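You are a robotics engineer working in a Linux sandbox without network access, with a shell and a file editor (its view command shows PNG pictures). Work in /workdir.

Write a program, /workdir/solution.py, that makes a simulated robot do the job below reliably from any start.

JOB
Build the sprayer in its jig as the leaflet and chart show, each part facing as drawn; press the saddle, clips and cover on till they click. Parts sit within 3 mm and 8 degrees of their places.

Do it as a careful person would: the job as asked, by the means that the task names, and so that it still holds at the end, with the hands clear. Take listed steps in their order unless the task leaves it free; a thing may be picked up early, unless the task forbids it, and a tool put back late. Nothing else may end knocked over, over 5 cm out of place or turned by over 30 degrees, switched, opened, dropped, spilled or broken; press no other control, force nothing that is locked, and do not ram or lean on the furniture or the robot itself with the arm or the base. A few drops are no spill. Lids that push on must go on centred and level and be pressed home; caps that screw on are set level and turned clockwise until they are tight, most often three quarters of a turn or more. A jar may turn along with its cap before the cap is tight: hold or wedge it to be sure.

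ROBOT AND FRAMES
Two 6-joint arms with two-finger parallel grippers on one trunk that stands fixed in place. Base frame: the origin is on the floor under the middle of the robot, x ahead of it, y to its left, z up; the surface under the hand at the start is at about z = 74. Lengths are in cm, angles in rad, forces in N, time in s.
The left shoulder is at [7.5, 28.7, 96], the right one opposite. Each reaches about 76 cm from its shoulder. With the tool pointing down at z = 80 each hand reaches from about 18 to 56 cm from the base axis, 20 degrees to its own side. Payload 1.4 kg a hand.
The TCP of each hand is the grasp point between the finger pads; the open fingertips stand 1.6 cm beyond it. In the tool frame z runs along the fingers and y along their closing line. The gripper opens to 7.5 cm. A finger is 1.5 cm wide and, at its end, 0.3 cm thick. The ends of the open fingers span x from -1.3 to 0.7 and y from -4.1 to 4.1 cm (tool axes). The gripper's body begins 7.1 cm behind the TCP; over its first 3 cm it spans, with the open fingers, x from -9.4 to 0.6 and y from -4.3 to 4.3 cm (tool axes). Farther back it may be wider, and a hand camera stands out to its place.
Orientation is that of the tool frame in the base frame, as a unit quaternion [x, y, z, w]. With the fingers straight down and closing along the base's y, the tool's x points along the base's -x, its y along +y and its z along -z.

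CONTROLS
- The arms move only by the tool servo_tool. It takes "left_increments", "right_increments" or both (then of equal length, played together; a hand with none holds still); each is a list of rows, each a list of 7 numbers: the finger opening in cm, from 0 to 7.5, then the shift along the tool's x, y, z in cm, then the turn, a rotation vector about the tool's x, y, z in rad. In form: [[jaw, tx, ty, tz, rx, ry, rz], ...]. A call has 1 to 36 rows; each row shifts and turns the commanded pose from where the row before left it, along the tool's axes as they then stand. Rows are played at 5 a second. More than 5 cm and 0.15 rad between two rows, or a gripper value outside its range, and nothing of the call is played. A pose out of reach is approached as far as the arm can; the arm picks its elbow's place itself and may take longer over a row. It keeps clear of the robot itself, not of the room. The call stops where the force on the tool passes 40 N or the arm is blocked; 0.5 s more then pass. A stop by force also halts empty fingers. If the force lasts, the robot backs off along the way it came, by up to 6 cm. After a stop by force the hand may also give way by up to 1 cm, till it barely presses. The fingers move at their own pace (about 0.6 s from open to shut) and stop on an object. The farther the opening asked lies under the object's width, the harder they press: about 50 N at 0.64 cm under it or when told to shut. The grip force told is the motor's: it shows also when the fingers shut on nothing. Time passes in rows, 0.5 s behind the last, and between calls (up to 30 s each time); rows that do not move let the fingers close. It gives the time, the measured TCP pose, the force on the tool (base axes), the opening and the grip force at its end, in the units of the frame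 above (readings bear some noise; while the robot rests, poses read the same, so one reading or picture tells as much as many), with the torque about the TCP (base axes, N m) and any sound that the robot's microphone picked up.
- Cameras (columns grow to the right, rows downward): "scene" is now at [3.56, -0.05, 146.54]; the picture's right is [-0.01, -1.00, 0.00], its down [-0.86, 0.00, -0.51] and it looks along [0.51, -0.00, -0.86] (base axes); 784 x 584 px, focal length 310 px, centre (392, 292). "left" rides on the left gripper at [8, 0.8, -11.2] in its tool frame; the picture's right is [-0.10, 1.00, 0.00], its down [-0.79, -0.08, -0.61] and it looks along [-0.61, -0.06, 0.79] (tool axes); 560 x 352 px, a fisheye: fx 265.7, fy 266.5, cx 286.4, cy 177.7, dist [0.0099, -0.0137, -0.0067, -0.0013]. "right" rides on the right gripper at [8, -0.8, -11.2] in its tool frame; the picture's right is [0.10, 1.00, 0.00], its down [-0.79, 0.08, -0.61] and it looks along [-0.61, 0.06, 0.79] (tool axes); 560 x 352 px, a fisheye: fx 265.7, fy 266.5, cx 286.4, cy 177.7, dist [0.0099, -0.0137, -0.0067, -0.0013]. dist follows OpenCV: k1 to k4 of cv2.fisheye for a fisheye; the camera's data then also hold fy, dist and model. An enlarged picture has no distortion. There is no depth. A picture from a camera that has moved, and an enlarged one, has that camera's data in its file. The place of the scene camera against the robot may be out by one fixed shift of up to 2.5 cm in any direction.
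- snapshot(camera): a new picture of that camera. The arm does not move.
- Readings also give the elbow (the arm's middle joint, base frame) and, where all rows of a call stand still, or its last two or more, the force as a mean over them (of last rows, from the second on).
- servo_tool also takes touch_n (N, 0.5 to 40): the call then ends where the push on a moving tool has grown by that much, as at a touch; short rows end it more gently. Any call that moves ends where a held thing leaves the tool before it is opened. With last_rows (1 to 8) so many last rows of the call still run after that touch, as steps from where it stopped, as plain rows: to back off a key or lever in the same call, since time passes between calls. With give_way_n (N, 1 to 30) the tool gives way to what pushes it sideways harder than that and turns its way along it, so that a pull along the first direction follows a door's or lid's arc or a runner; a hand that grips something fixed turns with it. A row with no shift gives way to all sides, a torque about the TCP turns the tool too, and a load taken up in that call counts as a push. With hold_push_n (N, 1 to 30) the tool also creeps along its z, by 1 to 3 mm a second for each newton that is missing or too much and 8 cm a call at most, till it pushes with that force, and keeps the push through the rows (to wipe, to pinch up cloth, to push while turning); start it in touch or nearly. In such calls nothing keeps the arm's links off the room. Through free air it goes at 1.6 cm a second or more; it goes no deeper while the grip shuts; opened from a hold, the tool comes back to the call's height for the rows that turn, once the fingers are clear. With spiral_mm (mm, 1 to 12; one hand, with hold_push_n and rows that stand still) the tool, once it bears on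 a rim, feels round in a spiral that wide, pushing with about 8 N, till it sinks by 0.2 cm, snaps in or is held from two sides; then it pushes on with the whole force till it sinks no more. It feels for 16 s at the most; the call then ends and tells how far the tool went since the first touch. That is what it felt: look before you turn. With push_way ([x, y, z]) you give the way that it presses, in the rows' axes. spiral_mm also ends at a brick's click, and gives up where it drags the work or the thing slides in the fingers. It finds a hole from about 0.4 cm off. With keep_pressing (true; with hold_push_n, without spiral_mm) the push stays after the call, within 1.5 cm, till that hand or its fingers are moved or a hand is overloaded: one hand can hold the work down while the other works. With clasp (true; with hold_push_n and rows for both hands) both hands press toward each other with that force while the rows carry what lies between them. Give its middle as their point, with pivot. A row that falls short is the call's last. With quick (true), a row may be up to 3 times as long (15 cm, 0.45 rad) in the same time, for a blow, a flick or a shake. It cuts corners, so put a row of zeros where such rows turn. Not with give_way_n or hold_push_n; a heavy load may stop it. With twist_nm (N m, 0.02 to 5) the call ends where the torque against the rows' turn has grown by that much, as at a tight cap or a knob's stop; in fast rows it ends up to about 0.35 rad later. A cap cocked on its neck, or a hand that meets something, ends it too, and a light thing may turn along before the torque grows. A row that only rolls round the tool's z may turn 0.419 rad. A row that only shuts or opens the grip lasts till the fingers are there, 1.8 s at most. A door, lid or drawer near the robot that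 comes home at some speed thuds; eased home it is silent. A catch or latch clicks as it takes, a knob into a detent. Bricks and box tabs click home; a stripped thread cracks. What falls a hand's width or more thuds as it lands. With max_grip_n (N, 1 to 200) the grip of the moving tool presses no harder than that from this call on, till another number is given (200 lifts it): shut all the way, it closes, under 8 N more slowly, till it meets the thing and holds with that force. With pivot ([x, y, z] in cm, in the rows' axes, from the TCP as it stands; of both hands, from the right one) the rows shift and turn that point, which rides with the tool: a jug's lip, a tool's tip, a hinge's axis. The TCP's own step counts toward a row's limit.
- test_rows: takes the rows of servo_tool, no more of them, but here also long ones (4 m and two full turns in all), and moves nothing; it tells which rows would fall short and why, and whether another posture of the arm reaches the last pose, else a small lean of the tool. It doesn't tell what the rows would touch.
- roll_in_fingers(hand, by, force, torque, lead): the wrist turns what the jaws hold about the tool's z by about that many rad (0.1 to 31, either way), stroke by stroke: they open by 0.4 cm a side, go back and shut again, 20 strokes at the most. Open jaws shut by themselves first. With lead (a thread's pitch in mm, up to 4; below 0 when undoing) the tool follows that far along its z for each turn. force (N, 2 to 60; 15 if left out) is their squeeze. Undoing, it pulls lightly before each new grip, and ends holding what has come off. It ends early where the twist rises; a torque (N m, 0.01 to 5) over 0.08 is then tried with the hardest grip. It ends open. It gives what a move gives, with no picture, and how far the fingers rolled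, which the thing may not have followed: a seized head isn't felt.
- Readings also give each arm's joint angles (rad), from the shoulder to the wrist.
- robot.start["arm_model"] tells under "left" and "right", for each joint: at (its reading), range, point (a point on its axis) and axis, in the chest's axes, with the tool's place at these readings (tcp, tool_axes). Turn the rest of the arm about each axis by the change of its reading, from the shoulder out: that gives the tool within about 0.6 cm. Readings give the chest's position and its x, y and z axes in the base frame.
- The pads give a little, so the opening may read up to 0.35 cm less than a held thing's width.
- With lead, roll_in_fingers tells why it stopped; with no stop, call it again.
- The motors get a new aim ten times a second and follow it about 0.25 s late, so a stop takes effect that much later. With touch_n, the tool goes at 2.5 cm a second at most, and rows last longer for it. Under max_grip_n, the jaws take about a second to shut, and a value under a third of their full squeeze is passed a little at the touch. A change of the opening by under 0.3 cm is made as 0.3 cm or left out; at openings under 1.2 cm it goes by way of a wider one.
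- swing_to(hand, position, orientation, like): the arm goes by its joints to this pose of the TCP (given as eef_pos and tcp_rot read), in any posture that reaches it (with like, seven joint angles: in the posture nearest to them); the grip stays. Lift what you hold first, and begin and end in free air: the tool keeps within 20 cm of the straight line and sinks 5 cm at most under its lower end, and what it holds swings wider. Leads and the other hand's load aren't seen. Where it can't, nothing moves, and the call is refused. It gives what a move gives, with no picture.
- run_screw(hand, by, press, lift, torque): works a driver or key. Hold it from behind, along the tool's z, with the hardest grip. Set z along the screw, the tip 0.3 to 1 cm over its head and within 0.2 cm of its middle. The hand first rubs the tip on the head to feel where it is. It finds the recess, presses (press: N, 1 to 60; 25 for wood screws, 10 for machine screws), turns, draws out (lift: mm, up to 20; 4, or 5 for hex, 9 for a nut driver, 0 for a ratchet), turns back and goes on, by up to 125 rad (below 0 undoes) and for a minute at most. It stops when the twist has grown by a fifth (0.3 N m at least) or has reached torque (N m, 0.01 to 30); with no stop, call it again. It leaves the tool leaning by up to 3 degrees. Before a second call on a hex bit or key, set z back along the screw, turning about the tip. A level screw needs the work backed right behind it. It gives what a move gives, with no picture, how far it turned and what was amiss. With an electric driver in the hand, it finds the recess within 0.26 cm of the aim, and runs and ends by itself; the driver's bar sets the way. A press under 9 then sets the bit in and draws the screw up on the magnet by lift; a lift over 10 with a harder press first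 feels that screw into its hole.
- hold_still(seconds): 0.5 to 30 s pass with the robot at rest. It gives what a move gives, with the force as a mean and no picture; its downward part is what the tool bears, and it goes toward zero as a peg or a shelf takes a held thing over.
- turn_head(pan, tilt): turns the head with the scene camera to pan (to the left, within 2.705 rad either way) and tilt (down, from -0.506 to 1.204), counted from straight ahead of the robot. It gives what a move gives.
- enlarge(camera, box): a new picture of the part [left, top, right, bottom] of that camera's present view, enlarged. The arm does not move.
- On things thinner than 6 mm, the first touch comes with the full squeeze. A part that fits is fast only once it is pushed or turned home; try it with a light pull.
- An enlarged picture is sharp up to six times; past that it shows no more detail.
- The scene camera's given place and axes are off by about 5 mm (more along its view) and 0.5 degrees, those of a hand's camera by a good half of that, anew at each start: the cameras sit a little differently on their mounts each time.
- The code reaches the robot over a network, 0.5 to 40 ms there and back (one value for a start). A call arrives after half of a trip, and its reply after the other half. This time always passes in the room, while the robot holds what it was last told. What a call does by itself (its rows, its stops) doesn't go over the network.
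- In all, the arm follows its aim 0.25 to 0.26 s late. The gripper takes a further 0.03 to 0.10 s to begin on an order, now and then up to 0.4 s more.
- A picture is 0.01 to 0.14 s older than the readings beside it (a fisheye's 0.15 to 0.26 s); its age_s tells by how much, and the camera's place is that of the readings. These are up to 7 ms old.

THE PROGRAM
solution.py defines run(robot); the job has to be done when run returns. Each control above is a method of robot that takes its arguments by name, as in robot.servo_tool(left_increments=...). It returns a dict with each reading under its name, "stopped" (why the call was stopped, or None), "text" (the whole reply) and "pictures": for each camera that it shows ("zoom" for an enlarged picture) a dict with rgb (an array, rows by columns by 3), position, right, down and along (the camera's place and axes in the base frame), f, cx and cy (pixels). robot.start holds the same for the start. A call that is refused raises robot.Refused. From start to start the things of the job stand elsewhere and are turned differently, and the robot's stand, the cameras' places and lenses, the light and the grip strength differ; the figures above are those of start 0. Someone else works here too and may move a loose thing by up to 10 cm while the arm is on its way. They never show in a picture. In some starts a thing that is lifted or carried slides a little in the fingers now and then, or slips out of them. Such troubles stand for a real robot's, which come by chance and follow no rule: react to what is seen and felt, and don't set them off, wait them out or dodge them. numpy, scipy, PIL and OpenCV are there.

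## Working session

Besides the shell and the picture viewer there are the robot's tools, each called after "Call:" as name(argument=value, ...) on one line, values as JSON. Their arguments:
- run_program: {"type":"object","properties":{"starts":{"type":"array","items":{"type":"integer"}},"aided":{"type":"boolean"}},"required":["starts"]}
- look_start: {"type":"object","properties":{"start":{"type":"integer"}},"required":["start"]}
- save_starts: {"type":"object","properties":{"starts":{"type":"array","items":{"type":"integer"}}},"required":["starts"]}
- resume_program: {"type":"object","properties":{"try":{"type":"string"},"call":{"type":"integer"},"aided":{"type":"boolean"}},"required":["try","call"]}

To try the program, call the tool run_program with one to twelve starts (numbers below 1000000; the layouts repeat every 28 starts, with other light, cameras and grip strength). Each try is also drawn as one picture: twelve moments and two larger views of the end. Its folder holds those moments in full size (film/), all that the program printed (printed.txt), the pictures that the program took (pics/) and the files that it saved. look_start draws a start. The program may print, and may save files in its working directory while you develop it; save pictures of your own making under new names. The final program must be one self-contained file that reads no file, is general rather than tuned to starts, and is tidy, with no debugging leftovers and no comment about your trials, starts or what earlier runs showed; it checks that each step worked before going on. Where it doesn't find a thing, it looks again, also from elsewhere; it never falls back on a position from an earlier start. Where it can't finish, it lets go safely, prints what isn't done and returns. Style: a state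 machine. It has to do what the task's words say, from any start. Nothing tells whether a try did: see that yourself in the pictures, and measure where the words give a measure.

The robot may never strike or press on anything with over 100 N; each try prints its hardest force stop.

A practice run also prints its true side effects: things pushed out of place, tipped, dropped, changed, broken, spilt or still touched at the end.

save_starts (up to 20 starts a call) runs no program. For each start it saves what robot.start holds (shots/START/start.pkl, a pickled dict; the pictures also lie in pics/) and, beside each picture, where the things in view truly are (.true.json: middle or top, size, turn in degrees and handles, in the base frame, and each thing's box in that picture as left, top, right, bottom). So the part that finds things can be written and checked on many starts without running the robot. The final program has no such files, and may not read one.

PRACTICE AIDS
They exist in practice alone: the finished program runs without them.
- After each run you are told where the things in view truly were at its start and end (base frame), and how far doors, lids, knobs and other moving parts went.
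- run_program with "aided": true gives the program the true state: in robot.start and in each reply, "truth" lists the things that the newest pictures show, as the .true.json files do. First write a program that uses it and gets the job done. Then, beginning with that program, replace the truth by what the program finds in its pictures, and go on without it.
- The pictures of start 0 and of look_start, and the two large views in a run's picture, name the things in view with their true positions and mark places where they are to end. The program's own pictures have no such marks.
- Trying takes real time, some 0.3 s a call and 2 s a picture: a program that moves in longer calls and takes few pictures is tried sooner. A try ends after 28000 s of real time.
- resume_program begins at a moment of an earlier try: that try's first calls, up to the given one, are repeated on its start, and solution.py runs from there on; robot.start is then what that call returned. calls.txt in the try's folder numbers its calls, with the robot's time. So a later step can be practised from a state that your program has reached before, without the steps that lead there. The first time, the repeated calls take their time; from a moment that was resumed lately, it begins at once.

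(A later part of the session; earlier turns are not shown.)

```bash
cd /workdir; ls; ls src dev; wc -l src/*; cat src/j_job.py
```

```text
dev
pics
runs
shots
solution.py
src
start0
dev:
attic
e1.py
e2.py
e3.py
e4.py
e5.py
e6.py
ed.py
kin.py
kin0.py
lib.py
m_cover.py
m_fing.py
m_jig.py
m_parts.py
m_shell.py
mk.sh
mkx.sh
notes.py
opt.json
ov.py
rec.py
t.py
t2.py
t_cal.py
t_find.py
t_fing.py
t_ho.py
t_hue.py
t_kit.py
t_m.py
t_plan.py
t_seq.py
t_x.py
t_x2.py
tr.py
util.py
x1.py
x2.py
x_a.py
xlib.py

src:
a_math.py
b_solid.py
c_fit.py
d_arm.py
e_models.py
f_finder.py
g_bench.py
h_plan.py
i_hand.py
j_job.py
   124 src/a_math.py
   123 src/b_solid.py
   292 src/c_fit.py
    57 src/d_arm.py
   364 src/e_models.py
   254 src/f_finder.py
   123 src/g_bench.py
   357 src/h_plan.py
   244 src/i_hand.py
   377 src/j_job.py
  2315 total


# ---------------------------------------------------------------- the job

GRIP_FORCE = 30


def backed_off(tool, by, up=0.0):
    return shifted(tool, up * EZ - by * tool[:3, 2])


def grip_depth(part, grip):
    """How far the tool has to back off till its fingers are clear of the part."""
    points = apply(inv(grip), skin_points(part.solid))
    near = (np.abs(points[:, 1]) < 4.5) & (points[:, 0] < 1.0) & (points[:, 0] > finger_at(points[:, 2], 1) - 0.4)
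    return TIP + 0.5 - points[near, 2].min(initial=0.0)


class Job:
    """The state machine. Each state is a method that returns the next state."""

    def __init__(self, robot):
        self.robot, self.bench = robot, Bench()
        self.arms = {side: Arm(robot, name) for name, side in SIDES.items()}
        self.part, self.before = None, ()
        self.move = self.arm = self.grip = self.first_grip = None
        self.penalties, self.tries = {}, Counter()

    def run(self, state):
        while state is not None:
            checkpoint(self, state)  #dev
            try:
                state = state()
            except Stopped as stop:
                note('STOPPED', stop, self.robot.last['text'][:300])  #dev
                state = self.give_up

    def allowed(self, what, times):
        """Counts a try at something for the present part, and tells whether it is still within its number."""
        self.tries[self.part and self.part.name, what] += 1
        return self.tries[self.part and self.part.name, what] <= times

    def overview(self):
        """A sharp picture of the whole table, with both hands out of the way."""
        relief = self.bench.relief()
        for arm in self.arms.values():
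            arm.park(relief)
        wide = self.robot.snapshot(camera='scene')['pictures']['scene']
        size = np.array(wide['rgb'].shape[1::-1])
        corners = [[size / 2 + np.array([(i, j), (i + 1, j + 1)]) * size * wide['f'] / 1760 for i in range(-2, 2)]
                   for j in (-1, 0)]
        tiles = [[self.robot.enlarge(camera='scene', box=box.ravel().tolist())['pictures']['zoom'] for box in row]
                 for row in corners]
        view = View.of(dict(tiles[0][0], rgb=np.vstack([np.hstack([tile['rgb'] for tile in row]) for row in tiles])))
        view.T = View.of(wide).T
        return view

    def set_up(self):
        bench = self.bench
        self.robot.turn_head(pan=0.0, tilt=1.0)
        view = self.overview()
        if not bench.find_jig(view):
            return self.give_up
        calibration = Calibration(self.arms, bench)
        for arm in self.arms.values():
            arm.jaw, found = 4.0, 0
            for T in calibration.viewpoints(arm):
                if found < 7:
                    arm.travel(T, bench.relief(), clearance=3.0)
                    found += calibration.observe(arm)
                    note('cal', arm.name, found, len(calibration.finger_views), bench.jig[:2, 3], np.abs(calibration.misfits(calibration.unknowns)).max())  #dev
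            arm.park(bench.relief())
        note('calibration', calibration.unknowns[:12], calibration.unknowns[12:], (calibration.misfits(calibration.unknowns) ** 2).sum(1).round())  #dev
        bench.survey(view)
        note_bench(self, view)  #dev
        return self.choose

    def choose(self):
        bench = self.bench
        todo = [part for part in bench.parts if not part.built]
        if not todo:
            return self.finish
        self.part, self.before = todo[0], ()
        if self.part is bench.shell:
            room = Relief([(SHELL.solid, bench.seat(bench.shell))])
            for i, part in enumerate(todo[1:-1], 1):
                if part.T is not None and (room.under(apply(part.T, part.solid.corners), 2.5) > TABLE_Z + 0.1).any():
                    self.part, self.before = part, todo[:i]
                    break
        return self.search if self.part.T is None else self.plan

    def search(self):
        if not self.allowed('search', 4):
            return self.give_up
        view = self.overview()
        self.bench.survey(view)
        note_bench(self, view)  #dev
        return self.choose

    def plan(self):
        if not self.allowed('plan', 12):
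            return self.give_up
        self.move = plan_move(self.part, self.bench, self.penalties.get(self.part.name, 0), before=self.before)
        note_move(self)  #dev
        if self.move is None:
            return self.search
        self.arm, self.grip = self.arms[self.move.side], self.move.grip
        return self.approach

    def sighted(self, T, anew=True):
        """Where the hand's camera sees the loose part that should be at T; None if it isn't near.

        Anew, and where the view allows it, every way in which the part might lie there is considered.
        """
        part, arm, bench = self.part, self.arm, self.bench
        kind, others = part.kind, bench.backdrop([part])
        if kind.large:
            view = arm.look(blend(arm.T, T, 0.5)[:3, 3], 13, others)
        else:
            view = arm.look(T[:3, 3], 2 * kind.reach + 1.5, others)
        if anew and not kind.large and not kind.thin and view.T[2, 2] < -0.4:
            quality, seen = sight(kind, view, T[:3, 3], bench.ground(), 0.15, T)
        else:
            doubt = 0.6 if anew else 0.2
            tilt, yaw = (0.01, 0.04) if kind.large else (0.02, 0.04) if kind.thin else (0.02, 0.1)
            fit = fit_pose(part.solid, T, [view], spread((doubt, doubt, doubt / 2.5), (tilt, tilt, yaw)), 0.35, search=1.6 * doubt)
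            quality, seen = fit.score - 0.2, fit.T
        note_fit(self, 'sight', view, part, T, seen, quality)  #dev
        return kind.nearest_twin(seen, T) if quality > 0.18 else None

    def approach(self):
        part, arm, bench, source = self.part, self.arm, self.bench, self.move.source
        relief, depth = bench.relief(), grip_depth(part, self.grip)
        self.arms[-arm.side].park(relief)
        arm.jaw = min(WIDE_OPEN, self.move.width + 2 * PICK_SPARE)
        arm.travel(backed_off(source @ self.grip, depth + 2.5, 1.0), relief)
        for last in (False, True):
            seen = self.sighted(source, not last)
            if seen is None:
                part.T = None
                return self.search
            shift, angle = part.kind.apart(seen, source)
            part.T = source = seen
            if shift > 1.0 or angle > 0.2:
                return self.plan
            arm.reach(backed_off(source @ self.grip, 0 if last else depth), *((0.08, 0.1) if last else (0.3, 0.4)))
            note('reach', twist_between(arm.T, backed_off(source @ self.grip, 0 if last else depth), arm.T[:3, 3])[:3])  #dev
        return self.grasp

    def grasp(self):
        part, arm = self.part, self.arm
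        self.grip = self.first_grip = inv(part.T) @ arm.T
        arm.clicked = False
        arm.set_jaw(0, GRIP_FORCE)
        note('gap', arm.gap, self.move.width, 'F', arm.force)  #dev
        if not -0.5 < arm.gap - self.move.width < 0.3:
            return self.let_go
        arm.line(shifted(arm.T, 2.5 * EZ))
        return self.carry if self.measure_grip(self.look_at_load(), 0.6) else self.let_go

    def held(self):
        return self.arm.T @ inv(self.grip)

    def look_at_load(self):
        part, arm = self.part, self.arm
        middle = blend(arm.T, self.held(), 0.5 if part.kind.large else 1)[:3, 3]
        return arm.look(middle, 13 if part.kind.large else max(4.5, part.kind.reach + 1.5), self.bench.backdrop([part]))

    def measure_grip(self, view, search=0.0):
        """Measures how the part lies in the fingers, and tells whether it is there."""
        part, arm, T = self.part, self.arm, self.held()
        info = spread((0.15, 0.08, 0.15), (0.04, 0.1, 0.04), arm.T)
        fit = fit_pose(part.solid, T, [view], info, 0.3, arm.T[:3, 3], search, arm.T @ inv(self.first_grip))
        note_fit(self, 'held', view, part, T, fit.T, fit.score, count=fit.count)  #dev
        if fit.score > 0.35:
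            self.grip = inv(fit.T) @ arm.T
        return fit.score > 0.35

    def anchor(self, view, T, first):
        """Corrects the arm's bias by where a view shows the shell, or the jig; the part in work is at T."""
        bench, arm = self.bench, self.arm
        solid, base = (SHELL.solid, bench.shell.T) if bench.shell.built else (JIG, bench.jig)
        others, views, doubt = view.others, [view], 0.35 if first else 0.12
        if first and not self.part.kind.large:
            views.insert(0, arm.look(blend(T, base, 0.3)[:3, 3], 13, others[:-1]))
        for each in views:
            each.others = [thing for thing in others if thing[0] is not solid] + [(self.part.solid, T)]
        fit = fit_pose(solid, base, views, spread(doubt, doubt / 30), 0.25, arm.T[:3, 3], 1.5 * doubt)
        note_fit(self, 'base', views[0], None, base, fit.T, fit.score, solid, count=fit.count)  #dev
        view.others = others
        if fit.score > 0.3:
            arm.correct(base @ inv(fit.T), view)
        return fit.score > 0.3

    def carry(self):
        part, arm, move = self.part, self.arm, self.move
        arm.travel(shifted(move.target, (self.mouth() + 1.5) * EZ) @ self.grip, self.bench.relief([part]),
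                   apply(inv(self.grip), skin_points(part.solid)[::3]))
        return self.put_down if move.stop == 'table' else self.align

    def seat_error(self, offset=(0, 0, 0)):
        """The twist that would take the held part to its target, or so far from it."""
        held = self.held()
        return twist_between(held, self.part.kind.nearest_twin(shifted(self.move.target, offset), held), held[:3, 3])

    def bottom(self):
        """How far below its target the part will come to rest."""
        return (self.move.target - self.bench.seat(self.part))[2, 3] if self.move.stop == 'seat' else 0.0

    def mouth(self):
        """How far above its target the part begins to enter its seat."""
        return max(0.0, self.part.kind.entry - self.bottom()) if self.move.stop == 'seat' else 0.0

    def align(self):
        """Brings the part just over the mouth of its seat."""
        part, arm = self.part, self.arm
        offset = (0.35 + self.mouth()) * EZ
        for looks in range(4):
            view = self.look_at_load()
            if not (self.measure_grip(view, 0.3) and self.anchor(view, self.held(), not looks)):
                return self.give_up
            error = self.seat_error(offset)
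            note('align', error[:3], error[3:] / DEG)  #dev
            arm.settle(moved(arm.T, error, self.held()[:3, 3]), 0.04, 0.25)
            note('  left', self.seat_error(offset)[:3], self.seat_error(offset)[3:] / DEG)  #dev
            if norm(error[:2]) < 0.15 and abs(error[2]) < 0.4 and norm(error[3:]) * part.kind.reach < 0.25:
                break
        return self.insert

    def lower(self):
        """Lowers the part to its target with a light push, and tells how far above it the part stays."""
        arm = self.arm
        bottom = -self.bottom() * EZ
        arm.line(shifted(arm.T, (self.seat_error(bottom)[2] - 0.1) * EZ), 0.4)
        note('down', self.seat_error()[:3], arm.force)  #dev
        for _ in range(2):
            if self.seat_error(bottom)[2] < -0.03 and arm.force[2] < 4:
                arm.push(-1.5 * EZ, arm.T[:3, 3])
                note('push', self.seat_error()[:3], arm.force)  #dev
        view = self.look_at_load()
        self.measure_grip(view, 0.3)
        self.anchor(view, self.held(), False)
        note('inserted', self.seat_error()[:3], self.seat_error()[3:] / DEG)  #dev
        return -self.seat_error()[2]

    def insert(self):
        """Puts the part in; where it catches, it is tried a little aside, mostly along the camera's sight."""
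        arm, mouth = self.arm, self.mouth()
        sight_line = (self.held() - arm.camera())[:3, 3]
        ahead = unit(sight_line * (1, 1, 0))
        for along, across in ((0, 0), (0.25, 0), (-0.25, 0), (0, 0.17), (0, -0.17), (0.5, 0), (-0.5, 0)):
            if along or across:
                arm.relax()
                offset = along * ahead + across * np.cross(EZ, ahead) + (0.35 + mouth) * EZ
                arm.line(shifted(arm.T, 0.4 * EZ), 0.6)
                arm.settle(moved(arm.T, self.seat_error(offset), self.held()[:3, 3]), 0.04, 0.25)
            if self.lower() < max(0.25, mouth - 0.3):
                break
        return self.release

    def put_down(self):
        part, arm, target = self.part, self.arm, self.move.target
        if not self.measure_grip(self.look_at_load(), 0.3):
            return self.give_up
        T = part.kind.nearest_twin(target @ self.move.grip @ inv(self.grip), target)
        level = part.kind.levelled(T)[0] if part.kind.levelled(target)[1] < 0.05 else T
        floor = apply(target, part.solid.corners)[:, 2].min()
        goal = part.kind.lying(level[:3, :3], (*level[:2, 3], floor)) @ inv(T) @ target @ self.move.grip
        arm.reach(shifted(goal, 0.5 * EZ), 0.3, 0.3)
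        arm.line(shifted(goal, -0.2 * EZ), 0.5)
        note('down', twist_between(arm.T, goal, goal[:3, 3]), arm.force)  #dev
        return self.release

    def release(self):
        part, arm = self.part, self.arm
        part.T, part.clicked, tool = self.held(), arm.clicked, arm.T
        arm.relax()
        arm.set_jaw(self.move.width + 2 * (RELEASE_SPARE if self.move.stop == 'seat' else PICK_SPARE))
        note('released', arm.gap, twist_between(tool, arm.T, tool[:3, 3]))  #dev
        depth = grip_depth(part, self.grip)
        arm.line(backed_off(tool, depth), 0.8)
        arm.line(backed_off(tool, depth + 1.5, 1.0))
        return self.check if self.move.stop == 'seat' else self.relocate

    def relocate(self):
        part = self.part
        part.T = self.sighted(part.T)
        return self.choose

    def let_go(self):
        arm = self.arm
        tool = arm.T
        arm.set_jaw(max(arm.gap, self.move.width) + 2 * PICK_SPARE)
        arm.line(backed_off(tool, 4, 1.0))
        self.part.T = None
        return self.search

    def go(self, side, tool):
        """Takes an empty hand to a pose, with the other one out of its way."""
        relief, self.arm = self.bench.relief(), self.arms[side]
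        self.arms[-side].park(relief)
        self.arm.travel(tool, relief)

    def look_at_seat(self):
        part, arm, seat = self.part, self.arm, self.bench.seat(self.part)
        view = arm.look(blend(arm.T, seat, 0.7 if part.kind.large else 1)[:3, 3], 14 if part.kind.large else 5.5,
                        self.bench.backdrop([part]))
        return [view] if self.anchor(view, part.T, True) else []

    def check(self):
        """Measures how the part lies in its seat; in doubt, from more sides."""
        part, bench = self.part, self.bench
        seat, views = part.kind.nearest_twin(bench.seat(part), part.T), self.look_at_seat()
        for looks in range(3):
            found = looks and plan_view(seat[:3, 3], bench.relief(), 20, [self.arm.side],
                                        [unit(seat[:3, 3] - view.T[:3, 3]) for view in views])
            if found:
                self.go(*found)
                views = self.look_at_seat() + views
            if not views:
                continue
            fit = max((fit_pose(part.solid, T, views, spread(0.25, 0.08), 0.3, search=search, mean=seat)
                       for T, search in ((seat, 0), (part.T, 0.6))), key=lambda fit: fit.score)
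            shift, angle = part.kind.apart(fit.T, seat)
            note_fit(self, 'placed', views[0], part, seat, fit.T, fit.score, count=fit.count)  #dev
            note('CHECK', part.name, shift, angle / DEG)  #dev
            seen = fit.score > 0.4 and fit.count > 40
            if seen and shift < 0.2 + 0.03 * looks and angle < 5 * DEG and (part.clicked or not part.kind.snaps):
                part.T, part.built = fit.T if part is bench.shell else bench.seat(part), True
                return self.choose
            if seen and (looks or part.kind.snaps and not part.clicked):
                part.T = fit.T
                near = norm((fit.T - seat)[:2, 3]) < 0.4 and angle < 20 * DEG
                return self.press if near and self.allowed(('press', self.tries[part.name, 'plan']), 2) else self.plan
        part.T = self.sighted(part.T)
        return self.choose

    def press(self):
        """Presses the part down with shut fingertips: one that snaps till it clicks, any other lightly."""
        part, bench = self.part, self.bench
        for spot in part.kind.press_at:
            point = apply(part.kind.nearest_twin(part.T, bench.seat(part)), spot)
            side, tool = plan_press(point, bench.relief())
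            arm = self.arms[side]
            arm.jaw, arm.clicked = 0.0, False
            self.go(side, shifted(tool, 2 * EZ))
            note('press', arm.name, _desc(side, tool))  #dev
            self.look_at_seat()
            arm.reach(shifted(tool, 0.5 * EZ), 0.08, 0.2)
            arm.line(shifted(tool, -0.1 * EZ), 0.5)
            note('touch', (arm.T - tool)[:3, 3], arm.force)  #dev
            touching = arm.command
            for _ in range(7 if part.kind.snaps else 1):
                if not arm.clicked:
                    arm.push(-4.0 * EZ, point)
                    note('push', (arm.T - tool)[:3, 3], arm.force, arm.clicked)  #dev
            arm.play([touching], 1.0)
            arm.line(shifted(tool, 2 * EZ))
            part.clicked |= arm.clicked
            if arm.clicked:
                break
        arm.set_jaw(4.0)
        return self.check

    def finish(self):
        for arm in self.arms.values():
            arm.park(self.bench.relief())

    def give_up(self):
        print('Not done:', ', '.join(part.name for part in self.bench.parts if not part.built))


def run(robot):
    robot = Recorder(robot)  #dev
    if resumed(robot): return  #dev
    job = Job(robot)
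    job.run(job.set_up)
```

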